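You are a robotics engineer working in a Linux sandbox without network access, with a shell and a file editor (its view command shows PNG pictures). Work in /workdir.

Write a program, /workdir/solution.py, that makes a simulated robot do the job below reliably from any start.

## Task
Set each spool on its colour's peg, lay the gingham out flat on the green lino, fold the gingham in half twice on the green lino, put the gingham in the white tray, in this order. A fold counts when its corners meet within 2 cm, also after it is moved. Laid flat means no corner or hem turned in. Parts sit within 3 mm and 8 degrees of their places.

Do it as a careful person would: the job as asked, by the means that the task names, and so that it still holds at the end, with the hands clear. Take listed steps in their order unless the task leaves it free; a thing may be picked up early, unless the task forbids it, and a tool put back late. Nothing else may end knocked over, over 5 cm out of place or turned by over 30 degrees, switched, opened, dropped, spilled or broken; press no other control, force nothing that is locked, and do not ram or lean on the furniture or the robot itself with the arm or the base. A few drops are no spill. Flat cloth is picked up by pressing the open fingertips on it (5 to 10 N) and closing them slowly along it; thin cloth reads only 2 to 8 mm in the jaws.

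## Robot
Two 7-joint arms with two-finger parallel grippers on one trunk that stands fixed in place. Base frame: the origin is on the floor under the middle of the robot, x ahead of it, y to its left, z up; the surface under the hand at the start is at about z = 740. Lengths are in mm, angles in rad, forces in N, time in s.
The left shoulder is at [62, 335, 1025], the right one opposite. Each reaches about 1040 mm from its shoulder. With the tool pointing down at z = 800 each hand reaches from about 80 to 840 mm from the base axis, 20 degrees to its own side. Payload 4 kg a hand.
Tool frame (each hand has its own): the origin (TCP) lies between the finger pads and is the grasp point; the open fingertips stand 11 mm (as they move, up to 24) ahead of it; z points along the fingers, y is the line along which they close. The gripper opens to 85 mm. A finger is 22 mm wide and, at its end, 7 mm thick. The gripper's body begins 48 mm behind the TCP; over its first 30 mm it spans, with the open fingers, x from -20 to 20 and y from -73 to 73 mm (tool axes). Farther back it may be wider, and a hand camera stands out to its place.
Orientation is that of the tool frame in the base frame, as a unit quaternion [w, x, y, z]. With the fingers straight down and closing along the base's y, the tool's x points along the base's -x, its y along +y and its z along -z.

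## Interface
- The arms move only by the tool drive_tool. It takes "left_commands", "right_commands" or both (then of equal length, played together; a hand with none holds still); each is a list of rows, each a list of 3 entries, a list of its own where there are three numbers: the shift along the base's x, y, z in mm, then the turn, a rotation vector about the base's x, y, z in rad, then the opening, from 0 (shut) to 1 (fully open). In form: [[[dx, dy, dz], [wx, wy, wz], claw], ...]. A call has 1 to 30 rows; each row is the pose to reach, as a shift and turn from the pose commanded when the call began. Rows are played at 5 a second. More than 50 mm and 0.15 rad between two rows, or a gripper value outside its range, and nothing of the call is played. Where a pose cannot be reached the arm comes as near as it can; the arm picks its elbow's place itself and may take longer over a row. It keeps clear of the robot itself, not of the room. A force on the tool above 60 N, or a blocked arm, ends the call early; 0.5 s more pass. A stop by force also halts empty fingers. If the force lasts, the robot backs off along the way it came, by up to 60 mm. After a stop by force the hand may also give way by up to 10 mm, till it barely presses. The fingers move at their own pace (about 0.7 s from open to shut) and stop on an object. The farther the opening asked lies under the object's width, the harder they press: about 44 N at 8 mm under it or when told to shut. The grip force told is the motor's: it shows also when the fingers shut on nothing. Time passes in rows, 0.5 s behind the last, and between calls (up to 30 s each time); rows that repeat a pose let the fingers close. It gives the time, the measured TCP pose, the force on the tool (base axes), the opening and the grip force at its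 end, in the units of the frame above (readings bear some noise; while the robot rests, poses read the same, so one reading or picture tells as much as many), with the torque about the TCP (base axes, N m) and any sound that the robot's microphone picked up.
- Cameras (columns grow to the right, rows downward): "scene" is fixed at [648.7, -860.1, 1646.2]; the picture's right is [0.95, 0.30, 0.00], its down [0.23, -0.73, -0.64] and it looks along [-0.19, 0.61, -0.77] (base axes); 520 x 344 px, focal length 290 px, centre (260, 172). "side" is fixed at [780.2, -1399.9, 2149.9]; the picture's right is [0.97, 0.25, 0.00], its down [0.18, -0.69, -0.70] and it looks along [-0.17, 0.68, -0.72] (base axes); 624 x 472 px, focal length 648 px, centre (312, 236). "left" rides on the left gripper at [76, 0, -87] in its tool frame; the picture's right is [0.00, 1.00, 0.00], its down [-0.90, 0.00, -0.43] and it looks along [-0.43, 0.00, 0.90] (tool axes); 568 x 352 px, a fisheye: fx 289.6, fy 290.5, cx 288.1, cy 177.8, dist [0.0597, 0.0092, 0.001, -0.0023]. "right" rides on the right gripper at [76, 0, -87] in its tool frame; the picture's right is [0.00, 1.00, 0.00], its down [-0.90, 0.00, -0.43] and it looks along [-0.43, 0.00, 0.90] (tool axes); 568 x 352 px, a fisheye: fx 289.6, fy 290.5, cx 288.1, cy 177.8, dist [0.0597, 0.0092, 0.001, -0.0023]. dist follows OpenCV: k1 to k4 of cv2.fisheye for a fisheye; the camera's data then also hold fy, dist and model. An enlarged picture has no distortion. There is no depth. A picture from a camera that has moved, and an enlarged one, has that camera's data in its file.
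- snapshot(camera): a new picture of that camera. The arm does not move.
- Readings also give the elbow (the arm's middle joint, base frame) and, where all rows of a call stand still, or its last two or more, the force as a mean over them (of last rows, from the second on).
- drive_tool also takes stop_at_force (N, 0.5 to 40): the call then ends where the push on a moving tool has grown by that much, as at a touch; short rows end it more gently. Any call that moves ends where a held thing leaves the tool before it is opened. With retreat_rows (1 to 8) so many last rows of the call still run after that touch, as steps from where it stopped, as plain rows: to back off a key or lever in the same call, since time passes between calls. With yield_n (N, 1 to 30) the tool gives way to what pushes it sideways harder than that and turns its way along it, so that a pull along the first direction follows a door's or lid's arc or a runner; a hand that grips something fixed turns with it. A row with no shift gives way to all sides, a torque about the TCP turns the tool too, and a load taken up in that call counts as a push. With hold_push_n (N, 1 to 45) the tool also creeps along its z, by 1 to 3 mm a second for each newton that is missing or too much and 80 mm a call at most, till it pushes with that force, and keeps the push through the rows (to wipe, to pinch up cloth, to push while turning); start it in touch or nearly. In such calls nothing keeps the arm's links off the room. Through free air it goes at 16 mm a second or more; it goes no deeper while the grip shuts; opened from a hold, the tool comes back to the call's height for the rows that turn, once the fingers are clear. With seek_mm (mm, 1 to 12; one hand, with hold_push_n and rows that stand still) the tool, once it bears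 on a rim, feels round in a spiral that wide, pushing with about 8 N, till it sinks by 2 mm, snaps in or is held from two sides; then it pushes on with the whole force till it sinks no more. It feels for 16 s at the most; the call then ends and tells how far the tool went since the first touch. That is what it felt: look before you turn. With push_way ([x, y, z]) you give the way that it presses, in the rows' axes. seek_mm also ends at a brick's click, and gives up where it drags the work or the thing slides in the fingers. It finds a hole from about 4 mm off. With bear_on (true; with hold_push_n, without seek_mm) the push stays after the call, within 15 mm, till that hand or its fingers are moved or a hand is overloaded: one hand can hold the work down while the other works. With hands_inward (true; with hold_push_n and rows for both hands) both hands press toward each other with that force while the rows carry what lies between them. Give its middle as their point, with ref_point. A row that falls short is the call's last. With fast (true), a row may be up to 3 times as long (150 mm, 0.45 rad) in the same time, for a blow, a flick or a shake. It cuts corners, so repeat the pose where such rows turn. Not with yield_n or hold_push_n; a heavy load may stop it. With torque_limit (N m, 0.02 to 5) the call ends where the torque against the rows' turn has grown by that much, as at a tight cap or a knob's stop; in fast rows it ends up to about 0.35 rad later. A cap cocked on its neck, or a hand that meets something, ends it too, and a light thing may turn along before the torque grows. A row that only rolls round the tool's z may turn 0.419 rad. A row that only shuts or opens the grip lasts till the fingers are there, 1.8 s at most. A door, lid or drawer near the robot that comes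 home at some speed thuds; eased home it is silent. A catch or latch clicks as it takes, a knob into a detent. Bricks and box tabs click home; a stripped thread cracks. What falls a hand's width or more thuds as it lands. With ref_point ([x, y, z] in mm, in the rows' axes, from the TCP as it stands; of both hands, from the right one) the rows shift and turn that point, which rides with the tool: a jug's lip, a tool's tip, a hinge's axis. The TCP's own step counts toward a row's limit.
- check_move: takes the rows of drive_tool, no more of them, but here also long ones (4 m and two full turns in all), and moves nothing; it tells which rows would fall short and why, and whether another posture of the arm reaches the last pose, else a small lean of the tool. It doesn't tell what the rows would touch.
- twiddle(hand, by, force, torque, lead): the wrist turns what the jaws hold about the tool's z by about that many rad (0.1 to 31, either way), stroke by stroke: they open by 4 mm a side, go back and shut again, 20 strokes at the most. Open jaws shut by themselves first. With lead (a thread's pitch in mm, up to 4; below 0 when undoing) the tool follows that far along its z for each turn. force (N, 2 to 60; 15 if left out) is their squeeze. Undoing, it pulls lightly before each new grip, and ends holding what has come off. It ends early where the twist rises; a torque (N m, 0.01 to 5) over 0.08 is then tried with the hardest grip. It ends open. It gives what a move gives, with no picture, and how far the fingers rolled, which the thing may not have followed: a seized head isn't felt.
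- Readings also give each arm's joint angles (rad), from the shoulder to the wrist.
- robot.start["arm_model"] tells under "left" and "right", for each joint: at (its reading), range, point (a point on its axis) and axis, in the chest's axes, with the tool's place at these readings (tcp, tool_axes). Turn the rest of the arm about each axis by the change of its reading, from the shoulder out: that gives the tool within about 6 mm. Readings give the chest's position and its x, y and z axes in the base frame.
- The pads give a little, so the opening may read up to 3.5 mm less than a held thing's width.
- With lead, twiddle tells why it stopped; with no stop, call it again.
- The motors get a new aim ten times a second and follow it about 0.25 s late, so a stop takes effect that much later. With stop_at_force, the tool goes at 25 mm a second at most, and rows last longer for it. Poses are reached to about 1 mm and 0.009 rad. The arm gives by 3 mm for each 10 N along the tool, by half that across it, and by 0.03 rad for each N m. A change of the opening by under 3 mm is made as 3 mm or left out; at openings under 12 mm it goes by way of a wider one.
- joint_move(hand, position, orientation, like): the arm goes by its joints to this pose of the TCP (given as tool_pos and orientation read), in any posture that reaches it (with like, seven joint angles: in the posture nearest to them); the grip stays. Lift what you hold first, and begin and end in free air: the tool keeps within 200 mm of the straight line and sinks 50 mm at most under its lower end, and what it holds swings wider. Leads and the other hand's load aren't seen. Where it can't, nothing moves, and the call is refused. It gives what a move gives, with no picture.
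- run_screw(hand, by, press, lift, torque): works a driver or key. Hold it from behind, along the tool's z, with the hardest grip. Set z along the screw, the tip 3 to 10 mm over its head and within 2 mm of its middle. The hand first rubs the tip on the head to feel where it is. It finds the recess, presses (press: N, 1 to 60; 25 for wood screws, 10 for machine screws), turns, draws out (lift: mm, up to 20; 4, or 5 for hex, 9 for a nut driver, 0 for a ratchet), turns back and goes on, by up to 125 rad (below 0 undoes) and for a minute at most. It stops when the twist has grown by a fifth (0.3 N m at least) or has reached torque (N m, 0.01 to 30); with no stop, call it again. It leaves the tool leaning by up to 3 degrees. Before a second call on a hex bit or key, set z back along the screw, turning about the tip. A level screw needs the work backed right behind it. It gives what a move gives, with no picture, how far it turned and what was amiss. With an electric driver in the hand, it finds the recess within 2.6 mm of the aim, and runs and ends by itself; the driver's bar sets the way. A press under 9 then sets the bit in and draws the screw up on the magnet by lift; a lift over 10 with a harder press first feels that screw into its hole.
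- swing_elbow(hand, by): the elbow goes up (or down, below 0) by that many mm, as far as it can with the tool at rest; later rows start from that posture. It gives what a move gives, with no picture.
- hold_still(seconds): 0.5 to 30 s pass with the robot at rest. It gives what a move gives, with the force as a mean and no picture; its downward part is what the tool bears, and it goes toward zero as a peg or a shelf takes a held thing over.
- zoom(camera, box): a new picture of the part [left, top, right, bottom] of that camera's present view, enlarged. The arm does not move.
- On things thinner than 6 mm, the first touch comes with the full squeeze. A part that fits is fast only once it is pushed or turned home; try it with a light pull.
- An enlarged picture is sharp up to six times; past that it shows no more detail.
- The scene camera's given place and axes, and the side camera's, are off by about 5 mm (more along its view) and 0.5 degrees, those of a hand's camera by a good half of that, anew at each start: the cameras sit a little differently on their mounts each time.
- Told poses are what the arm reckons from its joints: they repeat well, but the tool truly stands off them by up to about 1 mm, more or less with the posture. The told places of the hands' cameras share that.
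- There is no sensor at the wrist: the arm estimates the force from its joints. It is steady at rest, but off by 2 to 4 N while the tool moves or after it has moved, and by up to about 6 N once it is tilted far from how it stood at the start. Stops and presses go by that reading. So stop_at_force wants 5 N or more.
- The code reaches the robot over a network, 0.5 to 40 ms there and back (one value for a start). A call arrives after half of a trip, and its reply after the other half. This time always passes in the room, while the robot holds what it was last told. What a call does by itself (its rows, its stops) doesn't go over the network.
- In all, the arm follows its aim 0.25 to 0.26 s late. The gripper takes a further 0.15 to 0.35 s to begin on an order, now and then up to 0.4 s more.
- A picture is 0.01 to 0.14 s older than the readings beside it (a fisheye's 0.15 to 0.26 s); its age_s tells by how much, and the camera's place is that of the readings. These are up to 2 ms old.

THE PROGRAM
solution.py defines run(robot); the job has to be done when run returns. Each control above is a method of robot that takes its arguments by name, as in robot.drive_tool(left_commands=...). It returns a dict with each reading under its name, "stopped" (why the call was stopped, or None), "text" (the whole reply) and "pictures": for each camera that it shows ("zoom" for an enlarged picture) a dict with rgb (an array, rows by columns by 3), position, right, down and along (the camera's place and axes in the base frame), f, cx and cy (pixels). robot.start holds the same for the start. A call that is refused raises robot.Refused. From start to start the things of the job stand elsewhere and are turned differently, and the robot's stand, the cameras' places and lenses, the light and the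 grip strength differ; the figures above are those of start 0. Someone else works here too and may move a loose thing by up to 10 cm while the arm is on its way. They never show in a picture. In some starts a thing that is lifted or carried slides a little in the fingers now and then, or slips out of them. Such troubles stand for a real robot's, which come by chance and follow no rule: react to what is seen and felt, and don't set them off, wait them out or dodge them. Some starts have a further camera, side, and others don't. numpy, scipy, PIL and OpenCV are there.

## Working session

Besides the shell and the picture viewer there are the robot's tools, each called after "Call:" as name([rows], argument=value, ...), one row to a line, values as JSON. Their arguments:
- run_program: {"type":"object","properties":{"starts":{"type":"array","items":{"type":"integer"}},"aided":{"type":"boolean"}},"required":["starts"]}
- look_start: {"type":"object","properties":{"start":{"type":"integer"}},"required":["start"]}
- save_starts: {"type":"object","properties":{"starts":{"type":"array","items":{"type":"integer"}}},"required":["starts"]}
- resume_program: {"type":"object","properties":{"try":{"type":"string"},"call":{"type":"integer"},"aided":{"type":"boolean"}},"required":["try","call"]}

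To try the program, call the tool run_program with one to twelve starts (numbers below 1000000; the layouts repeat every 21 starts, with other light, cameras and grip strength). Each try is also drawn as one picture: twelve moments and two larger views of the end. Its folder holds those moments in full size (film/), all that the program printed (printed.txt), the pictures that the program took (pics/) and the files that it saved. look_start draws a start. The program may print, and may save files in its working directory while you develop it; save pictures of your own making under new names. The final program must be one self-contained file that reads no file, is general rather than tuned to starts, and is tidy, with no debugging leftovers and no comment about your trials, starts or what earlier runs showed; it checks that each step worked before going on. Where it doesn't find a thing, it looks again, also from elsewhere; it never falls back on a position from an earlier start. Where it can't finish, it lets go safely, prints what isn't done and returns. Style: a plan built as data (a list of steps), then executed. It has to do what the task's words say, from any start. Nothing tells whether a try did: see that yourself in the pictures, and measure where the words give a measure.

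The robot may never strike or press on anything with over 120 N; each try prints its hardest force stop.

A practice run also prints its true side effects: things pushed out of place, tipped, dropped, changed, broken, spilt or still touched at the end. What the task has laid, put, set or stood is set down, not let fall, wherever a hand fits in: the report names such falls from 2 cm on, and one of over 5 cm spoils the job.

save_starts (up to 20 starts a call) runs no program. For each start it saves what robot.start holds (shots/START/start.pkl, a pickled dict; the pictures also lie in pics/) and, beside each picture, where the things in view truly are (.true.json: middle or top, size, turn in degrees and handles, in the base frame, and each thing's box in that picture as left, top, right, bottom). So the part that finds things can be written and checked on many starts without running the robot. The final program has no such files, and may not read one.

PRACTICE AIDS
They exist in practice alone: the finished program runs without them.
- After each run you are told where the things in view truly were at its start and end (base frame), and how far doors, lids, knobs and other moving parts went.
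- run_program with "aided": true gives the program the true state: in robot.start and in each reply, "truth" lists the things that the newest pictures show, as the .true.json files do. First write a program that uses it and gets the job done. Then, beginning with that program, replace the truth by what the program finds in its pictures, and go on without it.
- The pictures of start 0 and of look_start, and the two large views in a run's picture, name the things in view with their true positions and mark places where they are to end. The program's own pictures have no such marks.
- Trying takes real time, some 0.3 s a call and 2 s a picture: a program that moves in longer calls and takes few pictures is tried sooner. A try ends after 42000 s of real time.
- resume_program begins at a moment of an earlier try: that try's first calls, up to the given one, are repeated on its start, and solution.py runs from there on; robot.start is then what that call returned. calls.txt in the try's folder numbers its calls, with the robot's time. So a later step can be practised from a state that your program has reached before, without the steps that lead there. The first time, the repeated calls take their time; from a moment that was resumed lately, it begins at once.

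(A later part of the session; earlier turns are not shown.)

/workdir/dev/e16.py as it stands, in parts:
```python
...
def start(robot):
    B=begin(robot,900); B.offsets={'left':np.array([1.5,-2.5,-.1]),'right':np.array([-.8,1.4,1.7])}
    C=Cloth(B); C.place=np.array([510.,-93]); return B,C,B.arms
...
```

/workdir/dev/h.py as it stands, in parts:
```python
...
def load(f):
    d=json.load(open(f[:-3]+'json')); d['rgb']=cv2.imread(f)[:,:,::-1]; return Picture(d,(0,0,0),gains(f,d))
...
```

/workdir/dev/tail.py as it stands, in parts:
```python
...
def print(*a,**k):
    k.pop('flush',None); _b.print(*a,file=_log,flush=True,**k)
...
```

```bash
cd /workdir && cat dev/t21.py; cat dev/t16.py; cat dev/sq.py; cat dev/e43.py dev/full.py dev/x.py
```

```text
exec(open('/workdir/dev/hr.py').read())
T=[]; size=int(sys.argv[1]); cols=int(sys.argv[2])
for a in sys.argv[3:]:
  for r in sorted(glob.glob('/workdir/runs/'+a)):
    run=os.path.basename(r); Z=zooms(run)
    for n,f in Z.items():
        J=json.load(open(f[:-3]+'json'))
        if n>200 and abs(J['position'][2]-1140)<6 and J['position'][1]<200:
            p=load(f); T.append(pic(Map([p],TABLE+8,p.eye[:2],135,0.5),size,f'{run[9:]}:{n}'))
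grid(T,cols); print(len(T))
exec(open('/workdir/dev/h.py').read())
num=lambda s:[float(v) for v in re.findall(r'-?\d+\.?\d*',s)]
def turn(f):
    im=cv2.imread(f).astype(int); m=((im[...,0]-np.maximum(im[...,1],im[...,2]))>60); m[:60]=0; m[-60:]=0; m[:,:95]=0; m[:,-60:]=0; m=cv2.morphologyEx(m.astype(np.uint8),cv2.MORPH_CLOSE,np.ones((17,17)))
    c=min(cv2.findContours(m,cv2.RETR_EXTERNAL,cv2.CHAIN_APPROX_NONE)[0],key=lambda c:-cv2.pointPolygonTest(c,(230,230),True)); return -((cv2.minAreaRect(c)[2]+45)%90-45)
CASES=[]
for f in sorted(glob.glob('/workdir/runs/237_*/log.txt')+glob.glob('/workdir/runs/244_*/log.txt')):
    L=open(f).read(); m=re.search(r'hem held.* r(\[.*?\])',L)
    if not m: continue
    tr=num(re.findall(r'\] tray (.*?)[{N]',L)[0]); F=re.findall(r'\[(\d+) t\d+\] FOLD',L); a,b=(turn(f[:-7]+f't{int(c):03d}.jpg') for c in F[1:3])
    CASES.append((f.split('/')[-2][-3:],np.array(num(m[1])[:2]),np.radians(a-90),np.array(tr[:2]),toward(np.radians(tr[2])),b))
def report(plan):
  for n,h,fa,mid,way,b in CASES:
    P=plan(h,fa,mid,way); Q=[(h,fa)]+[p[:2] for p in P]
    st=[round(np.degrees(wrap(heading(q[0]-p[0])-p[1]))) for p,q in zip(Q,Q[1:])]; rim=np.argmax([(p[0]-mid)@way>-150 for p in P])
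    side=[[ (p[0]+(26-s)*toward(p[1])-mid)@across(way) for s in range(0,190,10) if (p[0]+(26-s)*toward(p[1])-mid)@way>-130] for p in P]; side=sum(side,[])
    print(n,'tray %3d cloth %3d->%3d model %3d'%(np.degrees(heading(way))+90,np.degrees(fa)+90,b,np.degrees(P[-1][1])+90),'steer',st[:rim:2],'|',st[rim::2],'off',round(min(side)),round(max(side)))
if __name__=='__main__': report(lambda h,fa,mid,way:tow_path(h,fa,mid+63*way,way))
import sys,glob,re,cv2,numpy as np,os
def turn(f):
    im=cv2.imread(f).astype(int); m=(im[...,0]-np.maximum(im[...,1],im[...,2]))>35
    ys,xs=np.nonzero(m); P=np.c_[xs,im.shape[0]-ys].astype(np.float32)
    a=cv2.minAreaRect(P)[2]; return (a+45)%90-45
for d in sys.argv[1:]:
    L=open(d+'/log.txt').read().split('\n'); order=None; print('==',d)
    for l in L:
        m=re.match(r'\[(\d+) t\d+\] (FOLD|laid \[|fold taken 20|pinched K|K seen|hem level|K\+ seen).*(\[\[\d.*\]\])',l)
        if not m: continue
        T=np.array(eval(m[3]),float)
        small=np.ptp(T[:,1])<100
        if m[2]=='FOLD' and not small: continue
        if m[2]!='FOLD' and m[2]!='laid [' and small: continue
        if m[2] in('K seen','hem level','K+ seen'): continue
        if m[2]=='fold taken 20':
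            o=np.argsort(T[:,1]); lo=sorted(o[:2],key=lambda i:T[i,2]); hi=sorted(o[2:],key=lambda i:T[i,2])
            bp,tp=hi; bm=[i for i in lo if (i-bp)%2==1][0]; tm=[i for i in lo if i!=bm][0]; order=[bp,tp,tm,bm]
            print(' strip T+-B+',(T[tp]-T[bp]).astype(int),' T- -B-',(T[tm]-T[bm]).astype(int)); continue
        if order is None: continue
        if m[2]!='FOLD': print('  ',m[2],'T- -B-',(T[order[2]]-T[order[3]]).astype(int)); continue
        f=f'{d}/t{int(m[1]):03d}.jpg'
        if not os.path.exists(f): continue
        a=np.radians(turn(f)); R=np.array([[np.cos(a),np.sin(a)],[-np.sin(a),np.cos(a)]])
        D=(T[order][:,:2]-T[order[0],:2])@R.T
        print('  ',m[1],'turn %3d'%np.degrees(a),*[f'{n}({int(round(u))},{int(round(v))},z{int(z)-740})' for n,(u,v),z in list(zip(('B+','T+','T-','B-'),D,T[order][:,2]))[1:]])
SKIP=(); LIM=1400; AGAIN=0

SKIP=(); LIM=1000
def dev_plan(robot,plan):
    B=CUR['B']=plan[0].act.__self__; B.robot=B.arms.robot=Spy(robot); LIMIT[0]=LIM
    if 1 in SKIP: plan[1]=plan[1]._replace(act=plan[1].act.__self__.find_stand)
    return [s for i,s in enumerate(plan) if i==1 or i not in SKIP]+[Step('again',again,B.go_home,9,99)]
def miss():
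    if 'gingham' not in TRUTH: return ''
    T=TC(); D=np.linalg.norm(T[:,None]-T[None],axis=-1); return np.round(np.sort(D[np.triu_indices(4,1)])).astype(int).tolist()
def top(view,outlines=()):
    im=np.ascontiguousarray(view.rgb[:,:,::-1].clip(0,255).astype(np.uint8))
    for o in outlines: cv2.polylines(im,[np.round((o-view.origin)/view.grain).astype(np.int32)],True,(255,0,0),1)
    cv2.imwrite(f"t{TRUTH.get('call',0):03d}.jpg",im[::-1])
def peek(B,hands=HANDS,box=(204,130,372,298)):
    cv2.imwrite(f"p{TRUTH.get('call',0):03d}.jpg",np.hstack([cv2.resize(B.robot.zoom(camera=h,box=list(box))['pictures']['zoom']['rgb'][:,:,::-1],(330,330),interpolation=cv2.INTER_AREA) for h in hands]))
def glance(B,xy,half=170):
    if not GL: return
    for cam in GL:
        s=CAMS[cam]; d=at(xy,TABLE+30)-s['position']; u=np.array([d@s['right'],d@s['down']])/(d@s['along'])*s['f']+[s['cx'],s['cy']]; r=half*s['f']/(d@s['along'])
        cv2.imwrite(f"p{TRUTH.get('call',0):03d}.jpg",cv2.resize(B.robot.zoom(camera=cam,box=[int(v) for v in (*(u-r),*(u+r))])['pictures']['zoom']['rgb'][:,:,::-1],(330,330),interpolation=cv2.INTER_AREA))
GL=()
CAMS={'side':dict(position=np.array([780.2,-1399.9,2149.9]),right=np.array([.97,.25,0]),down=np.array([.18,-.69,-.70]),along=np.array([-.17,.68,-.72]),f=648,cx=312,cy=236)}
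DY={}
def uv(way):
    if 'gingham' not in TRUTH: return ''
    T=TC()[:,:2]; T=T-T.mean(0); return 'u',np.round(T@-way).astype(int).tolist(),'v',np.round(T@across(-way)*-1).astype(int).tolist()
STOPDROP=[0]
def stop_if_dropped():
    if STOPDROP[0] and 'gingham' in TRUTH and (STOPDROP[0]>1 or np.ptp(TC()[:,2])>28): raise SystemExit
def eye(B,hand,box=WIDE):
    im=B.robot.zoom(camera=hand,box=list(box))['pictures']['zoom']['rgb'][:,:,::-1]
    cv2.imwrite(f"p{TRUTH.get('call',0):03d}.jpg",cv2.resize(im,(330,330),interpolation=cv2.INTER_AREA))
SCENES={'8':([510.,-47],(-269.,173.),308.,[478.,-430],-73.5)}
def setup(robot):
    s=os.getcwd().split('start')[-1]; B=begin(robot,3000); l,r,p=KNOWN[s]; B.offsets={'left':np.array(l),'right':np.array(r)}
    B.arms.rest(); T=Tray(B); C=Cloth(B,None,T); F=Folder(C,T); q=SCENES[s]
    C.place,C.strip,C.near_end,C.far_end=np.array(q[0]),q[1],q[2],780.; T.middle,T.way=np.array(q[3]),toward(np.radians(q[4]))
    B.table=Map([],TABLE,(540,-85),np.array([400,640]),2.0); L=q[1][1]-258; C.wood=(B.table.xy[...,0]<q[2])|(B.table.xy[...,1]<L-470); B.lino=~C.wood
    return B,C,F,B.arms
STEPWISE=0
def closeup(F):
    K=F.cloth.sheet.corner(across(F.facing)-F.facing); p=F.bench.look('right',(3*K+F.near)/4,230); top(Map([p],TABLE+8,(3*K+F.near)/4,80,.5)); state('CLOSE')
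AGAIN=0
def again():
    if AGAIN: print(stamp(),'JOB DONE',miss()); raise Trouble('again')
def restore(robot):
    S,pl,tr=pickle.load(open('/workdir/dev/st%s.pkl'%os.getcwd().split('start')[-1],'rb')); B=begin(robot,5000); B.arms.rest()
    B.gains={h:white_balance(s['rgb']) for h,s in zip(HANDS,S)}
    B.offsets={h:camera_offset(Picture(s,(0,0,0),B.gains[h])) for h,s in zip(HANDS,S[4:])}
    B.map_table([Picture(s,B.offsets[h],B.gains[h]) for h,s in zip(HANDS*2,S)])
    T=Tray(B); C=Cloth(B,None,T); F=Folder(C,T); v=B.table
    C.place,C.strip,C.near_end,C.far_end=np.array(pl[:2]),pl[2:4],pl[4],pl[5]; T.middle,T.way=np.array(tr[:2]),toward(np.radians(tr[2]))
    C.wood=~v.grown(B.lino,-4)|(v.xy[...,1]>pl[3])|v.box(T.middle,T.way,134,134); C.levels={}; C.choose_place=lambda:None
    return B,C,F,B.arms
def note_ear(e,ways,p):
    d=e.diagonal; tr=''
    if 'gingham' in TRUTH: T=TC(); t=T[np.argmin(np.linalg.norm(T[:,:2]-e.tip,axis=1))]; tr=f"true {np.round((t[:2]-e.tip)@np.array(ways).T)} z{t[2]-740}"
    print(stamp(),'EAR',np.round(e.tip),'slant',round((e.tip-p.eye[:2])@d/(p.eye[2]-TABLE),2),'cut',round(e.cut,1),'turn',round(np.degrees(wrap(heading(e.inward)-heading(d)))),tr)
def spoil(C,i,depth,width):
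    c,a,_,b=np.roll(C.sheet.corners,-i,0); d=unit(unit(a-c)+unit(b-c)); hand=HANDS[int(c[1]<C.sheet.middle[1])]; C.bench.park(other(hand))
    C.gather({hand:reachable(hand,over_table(c+depth*d,easy_yaw(hand,c,heading(d)+np.pi/2),width))}); C.release([hand])
import os
def TC(): return np.array(TRUTH['gingham']['own_corners'],float)
KNOWN={'8':([-.2,1.4,-3.8],[.8,3.2,.1],[510.,-47]),'18':([1.5,-2.5,0],[-.8,1.4,1.7],[510.,-93])}
RUN=int(os.getcwd().split('/')[-1][:3])
def start(robot):
    B=begin(robot,2000); l,r,p=KNOWN[os.getcwd().split('start')[-1].split('_')[0]]; B.offsets={'left':np.array(l),'right':np.array(r)}
    C=Cloth(B); C.place=np.array(p); C.far_end=780; return B,C,B.arms
PICS=[]
def peek(B,hands=HANDS,box=(204,130,372,298)):
    for h in hands:
        PICS.append(cv2.resize(B.robot.zoom(camera=h,box=list(box))['pictures']['zoom']['rgb'][:,:,::-1],(330,330),interpolation=cv2.INTER_AREA))
def wide(B,xy,half=230,cam='side'):
    s=B.robot.start['pictures'].get(cam) or SIDECAM
    d=np.array(xy,float)-s['position']; u=np.array([d@s['right'],d@s['down']])/(d@s['along'])*s['f']+[s['cx'],s['cy']]; r=half*s['f']/(d@s['along'])
    PICS.append(cv2.resize(B.robot.zoom(camera=cam,box=[int(v) for v in (*(u-r),*(u+r))])['pictures']['zoom']['rgb'][:,:,::-1],(330,330),interpolation=cv2.INTER_AREA))
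def top(view): PICS.append(cv2.resize(np.ascontiguousarray(view.rgb[::-1,:,::-1].clip(0,255).astype(np.uint8)),(330,330),interpolation=cv2.INTER_AREA))
def dump(cols=5):
    P=PICS+[np.zeros_like(PICS[0])]*(-len(PICS)%cols)
    cv2.imwrite('peek.jpg',np.vstack([np.hstack(P[i:i+cols]) for i in range(0,len(P),cols)]))
def miss():
    T=TC(); D=np.linalg.norm(T[:,None]-T[None],axis=-1); return np.round(np.sort(D[np.triu_indices(4,1)])).astype(int).tolist()
```

```bash
cd /workdir && grep -l "arm_model" dev/*.py; grep -h "joints" runs/244_*/log.txt runs/237_*/log.txt runs/244_*/printed.txt 2>/dev/null | head -50; python3 - <<'E'
import pickle,glob
s=pickle.load(open(sorted(glob.glob('/workdir/shots/*/start.pkl'))[0],'rb'))
m=s['arm_model']['right']; print(m)
E
```

```text
dev/e21.py
dev/fk.py
  joints [-1.049, 1.049, -0.976, 1.482, -0.136, 1.248, 1.909]
  joints [-0.927, 0.894, -0.641, 1.808, -0.628, 1.178, 0.798]
  joints [-1.148, 1.122, -1.203, 1.639, 0.045, 1.107, 1.71]
  joints [-0.899, 0.838, -0.639, 1.97, -0.75, 1.056, 0.885]
  joints [-1.143, 1.065, -0.942, 1.389, -0.103, 1.396, 1.972]
  joints [-0.97, 0.878, -0.518, 1.733, -0.592, 1.346, 0.85]
  joints [-1.084, 1.033, -0.962, 1.499, -0.143, 1.257, 1.937]
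  joints [-0.894, 0.88, -0.569, 1.777, -0.628, 1.257, 0.826]
  joints [-1.164, 1.084, -1.1, 1.564, -0.028, 1.211, 1.831]
  joints [-0.927, 0.855, -0.592, 1.874, -0.675, 1.175, 0.862]
  joints [-1.068, 1.004, -0.831, 1.426, -0.211, 1.367, 2.047]
  joints [-1.049, 0.862, -0.609, 1.866, -0.606, 1.211, 0.846]
  joints [-1.147, 1.107, -1.124, 1.538, -0.009, 1.189, 1.782]
  joints [-0.935, 0.846, -0.583, 1.88, -0.696, 1.166, 0.866]
  joints [-1.183, 1.084, -1.094, 1.562, -0.035, 1.206, 1.833]
  joints [-1.07, 0.869, -0.717, 1.967, -0.639, 1.061, 0.831]
  joints [-1.122, 1.157, -1.262, 1.676, 0.098, 1.042, 1.625]
  joints [-0.88, 0.892, -0.742, 1.93, -0.691, 0.993, 0.787]
  joints [-1.148, 1.124, -1.208, 1.651, 0.049, 1.096, 1.7]
  joints [-0.798, 0.89, -0.616, 1.782, -0.66, 1.178, 0.785]
  joints [-0.997, 1.019, -0.791, 1.347, -0.236, 1.407, 2.047]
  joints [-0.892, 0.902, -0.527, 1.674, -0.613, 1.34, 0.81]
  joints [-1.164, 1.054, -0.941, 1.419, -0.117, 1.375, 1.974]
  joints [-0.984, 0.873, -0.517, 1.759, -0.602, 1.335, 0.864]
  joints [-1.1, 1.038, -0.986, 1.518, -0.126, 1.241, 1.92]
  joints [-0.897, 0.887, -0.572, 1.775, -0.632, 1.255, 0.827]
  joints [-1.065, 1.171, -1.22, 1.525, 0.086, 1.148, 1.662]
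  joints [-0.909, 0.871, -0.684, 1.913, -0.693, 1.058, 0.817]
  joints [-1.105, 1.1, -1.143, 1.6, -0.007, 1.14, 1.766]
  joints [-1.079, 1.159, -1.285, 1.709, 0.12, 0.972, 1.566]
  joints [-0.744, 0.887, -0.674, 1.864, -0.738, 1.035, 0.798]
  joints [-1.164, 1.089, -1.103, 1.56, -0.024, 1.208, 1.831]
  joints [-0.923, 0.845, -0.583, 1.887, -0.682, 1.175, 0.867]
  joints [-1.08, 1.03, -0.742, 1.278, -0.227, 1.504, 2.098]
  joints [-0.937, 0.916, -0.414, 1.564, -0.576, 1.513, 0.864]
  joints [-1.059, 1.037, -0.73, 1.248, -0.227, 1.532, 2.107]
  joints [-0.958, 0.911, -0.433, 1.593, -0.576, 1.487, 0.862]
  joints [-1.086, 1.025, -0.731, 1.279, -0.225, 1.524, 2.119]
  joints [-0.939, 0.909, -0.421, 1.581, -0.571, 1.504, 0.862]
{'at': [0.40771, 0.41155, -0.29269, 1.20707, 0.11502, 1.53729, 2.45969], 'range': [[-3.05433, 3.05433], [-2.19911, 2.19911], [-3.05433, 3.05433], [0.03491, 2.53073], [-3.05433, 3.05433], [-2.04204, 2.04204], [-3.05433, 3.05433]], 'point': [[60.0, -330.0, -128.4], [62.1, -334.9, 0.0], [141.9, -307.4, 192.8], [215.2, -269.1, 386.4], [373.1, -133.0, 380.4], [455.3, -66.2, 377.0], [455.3, -65.8, 209.6]], 'axis': [[0.0, 0.0, 1.0], [-0.3965, 0.918, 0.0], [-0.3673, -0.1586, -0.9165], [-0.6224, 0.7741, 0.1155], [-0.7766, -0.6292, 0.032], [-0.6295, 0.777, 0.0008], [-0.0007, -0.0016, 1.0]], 'slides': [False, False, False, False, False, False, False], 'tcp': [455.4, -65.6, 67.5], 'tool_axes': [[-1.0, 0.001, -0.0007], [0.001, 1.0, 0.0016], [0.0007, 0.0016, -1.0]]}
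```

```bash
cd /workdir && python3 - <<'E'
import glob
# durations of the calls after each sideways joint_move
for f in sorted(glob.glob('runs/245_*/calls.txt')+glob.glob('runs/244_*/calls.txt')+glob.glob('runs/237_*/calls.txt')):
    L=[l.split() for l in open(f)]; t=[float(l[1]) for l in L]; k=[l[3] for l in L]
    for i in range(1,len(L)-14):
        if k[i]=='joint_move' and k[i-1]!='joint_move' and k[i+1]!='joint_move' and t[i]-t[i-1]>2.5:
            print(f[5:17],i+1,' '.join(f'{t[j]-t[j-1]:.1f}'+('' if k[j]=='drive_tool' else k[j][0]) for j in range(i,min(i+20,len(L))) if k[j]!='zoom'))
E
```

```text
237_start160 310 6.6j 2.9 1.3 1.8 5.5 4.9 4.5 1.0h 3.1 1.1 2.4 0.7 1.1 2.4 2.0 2.5 6.1j
237_start160 348 3.3j 2.7 1.3 2.1 5.4 1.0 1.1 1.7 6.1 6.5 1.3 1.3 2.3 1.3 1.2j 2.6j 1.3 1.0h
237_start162 443 6.0j 2.1 1.3 1.4 1.3 4.2 4.7 1.1h 2.3 1.3 2.4 0.7 1.1 2.5 2.1 1.7 5.9j
237_start162 481 3.9j 2.1 1.4 1.3 1.4 0.9 2.0 1.7 6.3 6.5 1.2 2.3 1.5 1.2j 2.1j 1.4 1.0h
237_start163 388 5.4j 2.1 1.4 1.4 1.9 4.2 4.7 1.0h 2.1 1.2 2.3 0.7 1.2 2.3 1.7 1.8 6.1j
237_start163 426 3.2j 2.7 1.3 1.3 1.8 0.9 2.2 1.8 6.1 7.3 0.9 1.4 2.3 1.5 1.2j 2.0j 2.1 1.0h
237_start166 265 5.3j 2.1 1.3 1.3 1.3 4.2 4.5 1.0h 2.3 1.1 2.3 0.8 1.3 2.3 2.0 1.6 11.2j
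237_start166 303 4.0j 1.9 1.3 1.3 5.5 0.9 1.2 1.7 6.1 6.5 2.1 2.1 2.3 1.5 1.6j 1.2j 1.4 1.0h
237_start167 406 5.8j 2.9 1.3 1.4 1.5 4.1 4.5 1.0h 2.4 1.1 2.3 0.7 1.4 2.4 2.0 2.3 6.5j
237_start167 444 3.3j 1.9 1.3 1.4 5.5 0.9 1.1 1.7 6.9 7.3 1.3 1.1 2.3 1.5 2.0j 1.8j 1.5 1.0h
237_start173 284 7.0j 2.2 1.3 1.4 1.7 4.3 4.6 1.0h 2.2 1.1 2.3 0.8 1.3 2.4 2.6 1.8 6.3j
237_start173 322 4.1j 2.0 1.4 1.4 5.5 1.1 1.3 1.7 6.4 6.5 1.5 1.1 2.3 2.1 1.1j 2.8j 2.2 1.0h
237_start173 484 7.2j 2.1 1.3 1.3 1.8 4.1 4.6 1.0h 2.3 1.2 2.3 0.7 1.2 2.3 1.9 1.8 6.0j
237_start173 522 3.3j 2.7 1.4 1.3 1.4 0.9 2.2 1.8 6.1 7.3 1.3 1.6 2.3 1.3 0.9j 2.8j 1.4 1.0h
237_start179 414 6.2j 2.1 1.3 1.3 5.6 4.1 4.6 1.0h 2.4 1.1 2.4 0.7 1.1 2.4 1.9 1.7 6.1j
237_start179 452 3.3j 1.9 1.4 1.3 1.4 1.0 1.1 1.7 6.3 6.4 1.1 2.3 2.1 1.0j 2.5j 1.4 1.1h
244_start210 391 6.2j 2.3 1.5 1.4 1.7 4.1 4.6 1.0h 2.2 1.1 2.4 0.7 1.2 2.3 1.7 1.6 6.1j
244_start210 429 3.1j 2.1 1.3 2.1 1.6 1.0 1.5 1.8 6.1 6.6 1.7 1.1 2.5 1.3 1.3j 2.4j 1.3 1.1h
244_start212 415 5.6j 2.1 1.4 1.3 1.5 4.9 4.5 1.0h 3.1 1.2 2.3 0.7 1.1 2.3 1.6 1.6 6.2j
244_start212 453 3.3j 1.9 1.3 1.3 5.5 0.9 1.3 1.7 6.2 6.5 0.9 1.1 2.4 1.4 1.4j 2.1j 1.4 1.1h
244_start213 296 6.4j 2.1 1.3 1.3 1.5 4.9 4.8 1.0h 2.3 1.3 2.5 0.8 1.1 2.3 2.5 1.8 6.0j
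244_start213 334 4.0j 2.1 1.4 1.4 5.5 1.0 1.1 1.8 6.1 6.5 1.3 1.2 2.3 1.5 2.5j 1.2j 1.3 1.1h
244_start214 423 6.4j 2.3 1.3 1.3 1.7 4.3 4.6 1.0h 2.2 1.1 2.3 0.7 1.1 2.4 1.7 2.3 6.0j
244_start214 461 3.3j 2.6 1.5 1.4 1.7 0.9 1.4 1.7 6.3 7.2 1.0 1.1 2.3 1.5 2.1j 1.3j 1.8 1.0h
244_start216 323 5.6j 2.3 1.3 1.3 1.5 4.1 4.5 1.0h 2.4 1.1 2.3 0.7 1.1 2.3 1.7 1.6 6.2j
244_start216 361 4.1j 2.0 1.3 1.4 1.6 1.0 1.5 1.8 6.1 6.7 0.9 2.1 2.3 1.5 1.2j 2.2j 1.3 1.0h
244_start217 299 6.7j 2.1 1.3 1.3 5.5 4.2 4.5 1.0h 2.3 1.6 2.3 0.7 1.1 2.3 1.9 1.5 6.0j
244_start217 337 4.0j 2.1 1.3 1.3 5.5 1.0 1.1 1.7 6.2 6.2 1.1 2.3 1.3 1.2j 2.0j 1.3 1.1h
244_start218 455 5.8j 2.3 1.3 1.3 5.5 4.3 4.5 1.0h 2.1 1.1 2.5 0.7 1.1 2.3 1.5 1.7 6.2j
244_start218 493 4.0j 1.9 1.3 1.4 1.3 0.9 2.1 1.7 6.1 6.6 1.9 1.1 2.3 1.3 1.3j 2.6j 1.3 1.0h
244_start219 364 5.6j 2.1 1.3 1.4 5.5 4.1 4.5 1.1h 2.3 1.3 2.3 0.7 1.4 2.3 1.9 1.5 6.2j
244_start219 402 3.1j 2.1 1.3 1.4 5.5 0.9 1.3 1.7 6.2 6.5 1.7 1.1 2.3 2.1 1.3j 2.3j 1.4 1.0h
244_start220 318 5.4j 2.1 1.3 1.3 5.6 4.1 4.5 1.0h 3.1 1.9 2.3 0.7 1.2 2.3 1.5 1.5 6.3j
244_start220 356 3.9j 2.7 1.3 2.7 1.7 1.0 1.1 1.7 6.1 6.5 1.5 1.3 2.3 1.5 1.3j 1.6j 2.0 1.0h
244_start222 411 6.0j 2.1 1.3 1.3 1.5 4.1 4.6 1.0h 2.4 1.3 2.5 0.7 1.1 2.3 1.7 1.6 6.2j
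244_start222 449 3.9j 1.9 1.3 1.3 1.5 0.9 1.1 1.7 6.1 6.8 2.3 1.3 2.3 1.5 1.3j 2.4j 1.3 1.0h
244_start228 307 6.4j 2.1 1.5 1.4 1.7 4.2 4.5 1.1h 2.2 1.1 2.3 0.8 1.3 2.5 1.9 1.9 5.9j
244_start228 345 3.9j 1.9 1.4 1.3 1.4 1.2 1.1 1.7 6.2 6.3 1.4 2.3 1.3 2.1j 1.2j 1.3 1.0h
245_start232 319 7.5j 2.8 1.3 1.3 1.5 4.9 4.5 1.0h 2.4 1.3 2.3 1.4 1.1 2.4 2.3 1.7 6.3j 5.7j 2.1
245_start232 352 3.8j 2.0 1.4 1.3 1.3 0.9 1.1 1.7 6.1 6.4 1.1 2.3 1.5 1.3j 1.3j 1.4 1.0h 1.4 1.0h
245_start236 259 3.0j 1.5 4.8j 4.6 1.0h 1.0h 4.7 2.9 1.0h 2.9 3.8 1.0h 5.3 1.0h 1.1h
245_start236 261 4.8j 4.6 1.0h 1.0h 4.7 2.9 1.0h 2.9 3.8 1.0h 5.3 1.0h 1.1h 3.1
245_start236 653 6.6j 2.1 1.3 1.4 1.5 4.1 4.5 1.0h 2.4 1.1 2.3 0.7 1.3 2.5 2.1 2.4 5.7j 5.5j 1.3
245_start236 686 4.0j 1.9 1.3 1.3 5.6 0.9 2.1 1.7 6.2 6.6 0.7 1.1 2.3 1.3 1.1j 2.6j 1.5 1.0h 1.5
245_start236 952 7.1j 2.1 1.4 1.3 1.3 4.8 4.6 1.0h 2.4 1.2 2.7 0.7 1.1 2.4 1.9 1.7 5.8j 5.4j 1.3
245_start236 985 3.2j 2.1 1.5 1.8 1.5 1.0 1.1 1.7 6.9 6.6 0.9 2.1 2.3 1.3 1.6j 2.8j 1.5 1.0h 1.5
245_start239 291 6.0j 2.3 1.3 1.3 1.5 4.1 4.6 1.0h 2.3 1.1 2.3 0.7 1.1 2.3 1.9 1.6 6.0j 5.5j 1.4
245_start239 324 3.1j 2.6 2.1 1.3 1.7 0.9 1.5 1.7 6.1 6.6 0.9 2.0 2.3 1.4 1.1j 2.2j 1.4 1.0h 1.4
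245_start242 397 7.0j 2.2 1.3 1.3 1.4 4.1 4.5 1.1h 2.4 1.1 2.3 0.9 1.1 2.3 2.5 1.8 6.9j 5.5j 1.3
245_start242 430 4.0j 2.0 1.4 1.9 5.6 1.4 1.3 1.7 6.2 6.6 1.1 2.3 1.5 1.2j 2.4j 1.4 1.0h 1.5 1.0h
245_start243 338 5.4j 2.2 1.3 2.4 5.5 4.2 4.6 1.0h 2.4 1.1 2.3 0.9 1.1 2.3 1.6 1.5 6.1j 5.7j 1.4
245_start243 371 3.3j 2.6 1.4 1.3 1.3 0.9 1.1 1.9 6.1 6.6 1.2 1.1 2.3 1.4 1.3j 2.1j 1.3 1.0h 1.4
245_start244 349 6.6j 2.1 1.3 1.3 1.5 4.1 4.5 1.0h 2.1 1.1 2.3 0.7 1.3 2.3 1.9 1.7 6.4j 5.6j 1.5
245_start244 382 3.9j 1.9 1.3 1.3 5.5 1.0 1.9 1.7 6.1 6.8 0.9 1.1 2.3 2.1 1.1j 2.3j 2.1 1.0h 1.4
245_start245 376 5.7j 2.3 1.3 1.4 5.5 4.1 4.6 1.0h 2.2 1.3 2.3 0.8 1.1 2.3 1.6 1.6 6.3j 5.7j 1.4
245_start245 409 3.5j 2.0 1.3 1.3 1.3 1.0 1.7 1.9 6.1 6.7 1.1 1.3 2.4 1.3 1.6j 1.3j 1.3 1.1h 1.5
245_start245 641 4.2j 2.2 1.3 1.8 5.6 4.1 4.5 1.1h 2.5 1.2 2.3 0.7 1.4 2.3 1.7 1.3 6.4j 5.7j 1.5
245_start245 674 4.1j 2.1 1.3 1.3 5.6 0.9 1.1 1.8 6.1 2.9 1.3 0.7 1.4 0.7 0.7 7.0j 1.3j 1.4 1.0h
245_start245 708 3.2j 2.0 1.3 2.1 5.6 0.9 1.5 1.8 6.1 6.6 1.1 2.4 1.3 1.2j 2.5j 1.3 1.0h 1.4 1.1h
245_start246 1102 5.9j 2.3 1.3 1.4 1.1 4.3 4.6 1.0h 2.1 1.2 2.3 0.8 1.1 2.5 1.7 1.6 6.3j 5.6j 1.4
245_start246 1135 3.9j 2.1 1.5 1.3 1.3 1.0 1.3 1.8 6.1 6.7 0.8 1.2 2.3 1.5 1.3j 1.9j 1.3 1.0h 1.5
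245_start247 885 5.5j 2.2 1.4 1.3 1.7 4.2 4.5 1.0h 2.1 1.4 2.3 0.9 1.2 2.3 2.3 1.5 6.0j 5.7j 1.4
245_start247 918 3.1j 2.7 1.4 1.3 5.5 1.0 1.1 1.7 6.2 6.6 1.3 1.4 3.1 1.3 1.3j 1.9j 1.5 1.0h 1.6
245_start250 402 6.1j 2.2 1.4 1.4 1.5 4.3 4.5 1.1h 2.4 1.1 2.3 0.8 1.1 2.3 1.8 1.7 6.2j 5.7j 1.5
245_start250 435 3.7j 2.0 1.4 1.9 5.6 0.9 1.1 1.9 6.2 6.6 1.1 1.4 2.3 1.4 1.5j 1.4j 1.5 1.1h 1.5
245_start251 459 5.8j 2.1 1.3 1.3 5.5 4.2 4.5 1.0h 2.1 1.1 2.3 0.7 1.3 2.3 1.7 1.7 6.7j 5.5j 1.3
245_start251 492 3.8j 1.9 1.3 1.3 1.3 1.6 1.3 1.7 6.1 7.4 1.9 2.3 2.0 1.3j 2.5j 1.3 1.0h 1.4 1.0h
```

```bash
cd /workdir && python3 dev/t21.py 330 5 '245_start245'; python3 - <<'E'
import json,glob
for f in sorted(glob.glob('/workdir/runs/245_start245/pics/*.json')):
    n=int(f.split('/')[-1].split('_')[0])
    if n>650 or 395<n<435:
        J=json.load(open(f)); print(f.split('/')[-1],J['position'],J['along'])
E
ls runs/245_start245/film; cat dev/tray.py; cat dev/fk.py
```

```text
5
397_zoom.json [528.8, -90.4, 908.1] [-0.0083, -0.4312, -0.9022]
412_zoom.json [458.9, 116.4, 1209.2] [-0.0008, 0.2051, -0.9788]
414_zoom.json [458.8, -111.6, 1209.8] [-0.0017, -0.1953, -0.9807]
431_zoom.json [455.8, 49.3, 952.0] [0.3163, -0.1837, -0.9307]
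652_zoom.json [718.1, -245.3, 1039.9] [-0.3816, 0.1483, -0.9123]
655_zoom.json [287.7, -223.2, 1055.9] [0.0611, 0.3409, -0.9381]
659_zoom.json [734.7, 208.0, 1039.3] [-0.3973, -0.1219, -0.9095]
663_zoom.json [297.8, 219.7, 1048.9] [0.0471, -0.3511, -0.9351]
666_zoom.json [508.8, 117.5, 1210.0] [0.0047, 0.1952, -0.9808]
668_zoom.json [509.2, -111.7, 1210.3] [0.0015, -0.2023, -0.9793]
671_zoom.json [509.4, 89.4, 907.0] [0.016, 0.4281, -0.9036]
673_zoom.json [502.0, -111.4, 907.7] [-0.014, -0.4317, -0.902]
687_zoom.json [453.3, 117.5, 1208.7] [0.0045, 0.2012, -0.9795]
689_zoom.json [453.2, -111.1, 1209.9] [-0.0016, -0.2003, -0.9797]
708_zoom.json [443.9, 35.0, 952.9] [0.3178, -0.189, -0.9292]
721_zoom.json [391.2, -363.4, 1169.6] [-0.1984, 0.0183, -0.98]
724_zoom.json [446.6, 26.9, 1140.7] [-0.1423, -0.1408, -0.9797]
753_zoom.json [390.4, -365.5, 1169.3] [-0.1969, 0.0273, -0.9801]
756_zoom.json [487.2, -452.6, 1170.8] [-0.1925, 0.0433, -0.9803]
759_zoom.json [397.7, -70.6, 1139.9] [-0.1575, -0.1176, -0.9805]
786_zoom.json [486.2, -453.5, 1169.4] [-0.191, 0.047, -0.9805]
789_zoom.json [478.8, -456.6, 1140.4] [-0.1873, 0.0598, -0.9805]
793_zoom.json [392.5, 345.5, 1120.0] [-0.0004, -0.1993, -0.9799]
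796_zoom.json [491.1, 213.1, 1070.0] [-0.2921, 0.1886, -0.9376]
799_zoom.json [293.0, 211.5, 1069.9] [0.2905, 0.1893, -0.938]
00_0s.png
01_42s.png
02_96s.png
03_141s.png
04_226s.png
05_313s.png
06_488s.png
07_677s.png
08_839s.png
09_986s.png
10_1226s.png
11_1367s.png


# ---------------------------------------------------------------- the tray

TRAY_HALF, TRAY_INSIDE, TRAY_RIM, TRAY_PLAY = 130.0, 126.0, TABLE + 30, 42.0


def whiteness(view):
    return view.seen & (view.saturation < 0.25) & (view.rgb[..., 2] > 1.15 * view.ground[..., 2])


def fit_tray(view, near):
    """The middle of the white square that lies about there and the way its sides run, most nearly along -y; or None."""
    white, side = blur(whiteness(view), 1.5), np.linspace(-100, 100, 9)
    best = np.array([near[0], near[1], -np.pi / 2])
    for span, swing, gap in ((104, np.pi / 4, 11), (10, 0.1, 3), (2, 0.02, 1.5)):
        trials = best + lattice(*[np.linspace(-limit, limit, 27) for limit in (span, span, swing)])
        cos, sin = np.cos(trials[:, 2:]), np.sin(trials[:, 2:])

        def share(half):
            u, v = np.vstack([lattice(side, [-half, half]), lattice([-half, half], side)]).T
            return view.at(white, trials[:, None, :2] + np.stack([cos * u - sin * v, sin * u + cos * v], -1)).mean(1)

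        contrast = share(TRAY_HALF - gap) - share(TRAY_HALF + gap)
        if gap > 10 and contrast.max() < 0.45:
            return None
        best = trials[contrast.argmax()]
    return best[:2], toward(wrap(best[2] + np.pi / 2, np.pi / 2) - np.pi / 2)


class Tray:
    """Finds the white tray, and slides it a little if it is in the way."""

    def __init__(self, bench):
        self.bench, self.arms = bench, bench.arms
        self.middle, self.way, self.picture, self.slid = None, None, None, False

    def find(self):
        """Looks at the tray from straight above."""
        bench = self.bench
        table = bench.table
        depth = table.distance(~whiteness(table)) * bench.lino
        brightest = table.xy[np.unravel_index(depth.argmax(), depth.shape)]
        bench.park("left")
        for place in [self.middle] * (self.middle is not None) + [brightest] + list(lattice((420, 620), (-450, -250, -50))):
            for _ in range(3):
                self.picture = bench.look("right", place, 430, box=WIDE)
                found = fit_tray(Map([self.picture], TRAY_RIM, place, 290), place)
                if not found:
                    break
                if norm(found[0] - place) < 45:
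                    self.middle, self.way = found
                    return
                place = found[0]
        raise Trouble("the tray is not in sight")

    def slide(self, by):
        """Pushes the tray that far along its sides, with both open fingers on its wall."""
        hand, wall = "right", self.middle - (TRAY_HALF + 11) * self.way
        pose = Pose(at(wall, TABLE + 12 + tip_ahead(FULL_OPENING)), easy_yaw(hand, wall, heading(self.way)))
        self.bench.travel(hand, pose.shifted(at(-16 * self.way, 0)))
        self.slid = True
        self.arms.go(hand, pose.shifted(at(by * self.way, 0)), stop_at_force=20)
        self.bench.go(hand, *[self.arms.pose(hand).shifted(at(-10 * self.way, rise)) for rise in (0, 60)])

    def beyond(self, places):
        """How far each of these places lies beyond the inside of the tray."""
        return abs((places - self.middle) @ np.array([self.way, across(self.way)]).T).max(1) - TRAY_INSIDE

    def holds(self, places):
        return self.beyond(places).max() < 6
import pickle,numpy as np
from scipy.spatial.transform import Rotation as R
M=pickle.load(open('/workdir/shots/8/start.pkl','rb'))['arm_model']
def fk(h,q):
    m=M[h]; P=np.array(m['point']+[m['tcp']],float); A=np.array(m['axis'],float); T=np.array(m['tool_axes'],float)
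    for i in range(7):
        r=R.from_rotvec(A[i]*(q[i]-m['at'][i])).as_matrix(); P[i+1:]=(P[i+1:]-P[i])@r.T+P[i]; A[i+1:]=A[i+1:]@r.T; T=T@r.T
    P=P+[0,0,1024.7]; return P[[1,3,5,7]],T
def seg(P): return np.vstack([np.linspace(P[i],P[i+1],30) for i in range(3)])
def gap(ql,qr):
    (L,TL),(Rr,TR)=fk('left',ql),fk('right',qr); a,b=seg(L),seg(Rr); D=np.linalg.norm(a[:,None]-b[None],axis=-1)
    np.set_printoptions(suppress=True,precision=0)
    print('L',L[1:].round().tolist(),'R',Rr[1:].round().tolist()); print(np.array([[D[30*i:30*i+30,30*j:30*j+30].min() for j in range(3)] for i in range(3)]))
    cl,cr=L[3]+76*TL[0]-98*TL[2],Rr[3]+76*TR[0]-98*TR[2]; print('cams',cl,cr,np.linalg.norm(b-cl,axis=1).min().round(),np.linalg.norm(a-cr,axis=1).min().round())
if __name__=='__main__':
    gap([0.534,0.298,-0.585,1.861,0.41,0.902,1.368],[0.478,0.696,0.169,1.154,-0.236,1.494,0.099])
    gap([0.538, 0.379, -0.52, 1.869, 0.463, 0.817, 1.381],[0.632, 0.672, 0.387, 1.356, -0.37, 1.374, 0.216])
```

View /workdir/view/m.png

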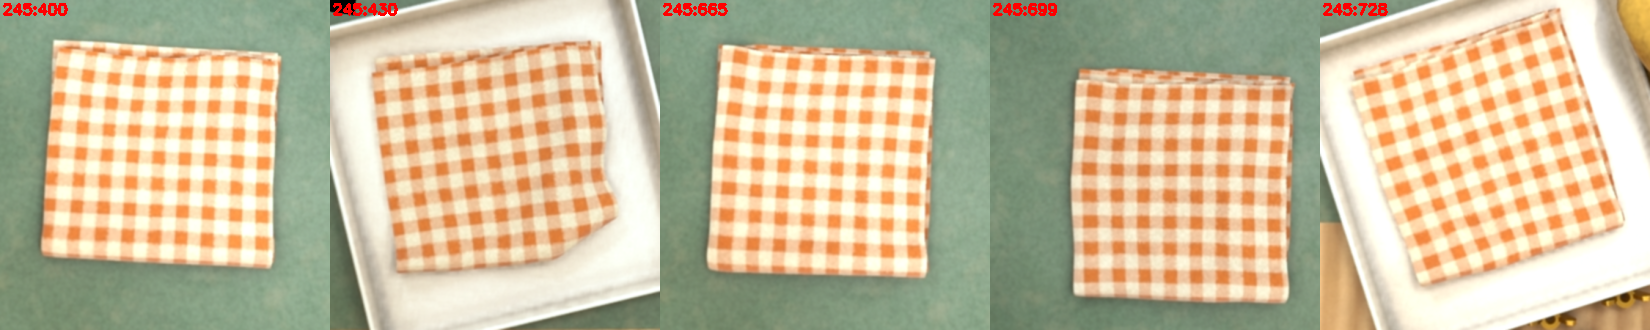

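```bash
cd /workdir && python3 dev/t21.py 270 6 '245_start23*' '245_start24[2346]' '245_start25*'; cat dev/h.py; python3 - <<'E'
import json,glob
for s in range(21):
    f=glob.glob(f'/workdir/shots/{s}/pics/*scene.true.json')
    if not f: print(s,None); continue
    T=json.load(open(f[0])); T=T if isinstance(T,list) else T.get('things',T)
    for t in (T if isinstance(T,list) else T.values()):
        if 'tray' in t.get('name',''): print(s,{k:v for k,v in t.items() if k not in('box',)})
E
```

```text
20
import sys,json,glob,cv2,os,re,numpy as np
FIT=[]; src=''.join(open(f'/workdir/dev/{n}.py').read() for n in 'motion see seecloth bench spools tray cloth fold'.split()); exec(src)
np.set_printoptions(precision=2,suppress=True,linewidth=170)
def load(f):
    d=json.load(open(f[:-3]+'json')); d['rgb']=cv2.imread(f)[:,:,::-1]; return Picture(d,(0,0,0),gains(f,d))
def gains(f,d): return white_balance(d['rgb'])
def zooms(run):
    C=[int(l.split()[0]) for l in open(f'/workdir/runs/{run}/calls.txt') if l.rstrip().endswith('zoom')]
    F=sorted(glob.glob(f'/workdir/runs/{run}/pics/*zoom.png'),key=lambda f:int(os.path.basename(f)[:-9]))
    return dict(zip(C[-len(F):],F))
def aim(p): return p.onto(p.eye+100*(p.axes[2]+p.axes[1]*(284-p.centre[1])/p.f),TABLE)
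def maps(run,kind='v'):
    Z=zooms(run)
    for f in sorted(glob.glob(f'/workdir/runs/{run}/{kind}[0-9]*.jpg')):
        n=int(os.path.basename(f)[1:-4]); size=cv2.imread(f).shape[0]
        if n not in Z or size>700: continue
        P=[load(Z[k]) for k in ((n-2,n) if size==660 else (n,)) if k in Z]
        yield n,P,np.mean([aim(p) for p in P],0),size/2
def grid(T,cols,out='/workdir/view/m.png'):
    T=T+[T[0]*0]*(-len(T)%cols); cv2.imwrite(out,np.vstack([np.hstack(T[i:i+cols]) for i in range(0,len(T),cols)]))
def pic(view,size,tag='',outlines=()):
    im=np.ascontiguousarray(view.rgb[:,:,::-1].clip(0,255).astype(np.uint8))
    for o in outlines: cv2.polylines(im,[np.round((o-view.origin)/view.grain).astype(np.int32)],True,(255,0,0),2)
    return cv2.putText(cv2.resize(im[::-1],(size,size),interpolation=cv2.INTER_AREA),tag,(2,14),0,0.5,(0,0,255),2)
0 {'name': 'fabric tray', 'top': [432.0, -390.0, 744.0], 'size': [252.0, 252.0], 'yaw': -80.0}
1 {'name': 'fabric tray', 'top': [425.0, -282.0, 744.0], 'size': [252.0, 252.0], 'yaw': -101.0}
1 {'name': 'white tray', 'centre': [425.0, -282.0, 755.0], 'size': [260.0, 260.0, 30.0], 'yaw': -101.0, 'tilt': 0, 'foot_top_z': [740.0, 770.0]}
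2 {'name': 'fabric tray', 'top': [474.0, -397.0, 744.0], 'size': [252.0, 252.0], 'yaw': -83.0}
2 {'name': 'white tray', 'centre': [474.0, -397.0, 755.0], 'size': [260.0, 260.0, 30.0], 'yaw': -83.0, 'tilt': 0, 'foot_top_z': [740.0, 770.0]}
3 {'name': 'fabric tray', 'top': [403.0, -512.0, 744.0], 'size': [252.0, 252.0], 'yaw': -93.0}
4 {'name': 'fabric tray', 'top': [360.0, -432.0, 744.0], 'size': [252.0, 252.0], 'yaw': -98.0}
5 {'name': 'fabric tray', 'top': [417.0, -521.0, 744.0], 'size': [252.0, 252.0], 'yaw': -88.0}
6 {'name': 'fabric tray', 'top': [441.0, -406.0, 744.0], 'size': [252.0, 252.0], 'yaw': -84.0}
7 {'name': 'fabric tray', 'top': [437.0, -395.0, 744.0], 'size': [252.0, 252.0], 'yaw': -93.0}
7 {'name': 'white tray', 'centre': [437.0, -395.0, 755.0], 'size': [260.0, 260.0, 30.0], 'yaw': -93.0, 'tilt': 0, 'foot_top_z': [740.0, 770.0]}
8 {'name': 'fabric tray', 'top': [476.0, -430.0, 744.0], 'size': [252.0, 252.0], 'yaw': -73.0}
8 {'name': 'white tray', 'centre': [476.0, -430.0, 755.0], 'size': [260.0, 260.0, 30.0], 'yaw': -73.0, 'tilt': 0, 'foot_top_z': [740.0, 770.0]}
9 {'name': 'fabric tray', 'top': [415.0, -396.0, 744.0], 'size': [252.0, 252.0], 'yaw': -81.0}
9 {'name': 'white tray', 'centre': [415.0, -396.0, 755.0], 'size': [260.0, 260.0, 30.0], 'yaw': -81.0, 'tilt': 0, 'foot_top_z': [740.0, 770.0]}
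10 {'name': 'fabric tray', 'top': [446.0, -301.0, 744.0], 'size': [252.0, 252.0], 'yaw': -107.0}
10 {'name': 'white tray', 'centre': [446.0, -301.0, 755.0], 'size': [260.0, 260.0, 30.0], 'yaw': -107.0, 'tilt': 0, 'foot_top_z': [740.0, 770.0]}
11 {'name': 'fabric tray', 'top': [445.0, -460.0, 744.0], 'size': [252.0, 252.0], 'yaw': -92.0}
12 {'name': 'fabric tray', 'top': [441.0, -362.0, 744.0], 'size': [252.0, 252.0], 'yaw': -72.0}
13 {'name': 'fabric tray', 'top': [412.0, -477.0, 744.0], 'size': [252.0, 252.0], 'yaw': -85.0}
13 {'name': 'white tray', 'centre': [412.0, -477.0, 755.0], 'size': [260.0, 260.0, 30.0], 'yaw': -85.0, 'tilt': 0, 'foot_top_z': [740.0, 770.0]}
14 {'name': 'fabric tray', 'top': [392.0, -366.0, 744.0], 'size': [252.0, 252.0], 'yaw': -77.0}
14 {'name': 'white tray', 'centre': [392.0, -366.0, 755.0], 'size': [260.0, 260.0, 30.0], 'yaw': -77.0, 'tilt': 0, 'foot_top_z': [740.0, 770.0]}
15 {'name': 'fabric tray', 'top': [429.0, -419.0, 744.0], 'size': [252.0, 252.0], 'yaw': -90.0}
15 {'name': 'white tray', 'centre': [429.0, -419.0, 755.0], 'size': [260.0, 260.0, 30.0], 'yaw': -90.0, 'tilt': 0, 'foot_top_z': [740.0, 770.0]}
16 {'name': 'fabric tray', 'top': [423.0, -409.0, 744.0], 'size': [252.0, 252.0], 'yaw': -91.0}
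17 {'name': 'fabric tray', 'top': [503.0, -484.0, 744.0], 'size': [252.0, 252.0], 'yaw': -89.0}
18 {'name': 'fabric tray', 'top': [385.0, -453.0, 744.0], 'size': [252.0, 252.0], 'yaw': -99.0}
19 {'name': 'fabric tray', 'top': [369.0, -353.0, 744.0], 'size': [252.0, 252.0], 'yaw': -94.0}
19 {'name': 'white tray', 'centre': [369.0, -353.0, 755.0], 'size': [260.0, 260.0, 30.0], 'yaw': -94.0, 'tilt': 0, 'foot_top_z': [740.0, 770.0]}
20 {'name': 'fabric tray', 'top': [461.0, -389.0, 744.0], 'size': [252.0, 252.0], 'yaw': -94.0}
```

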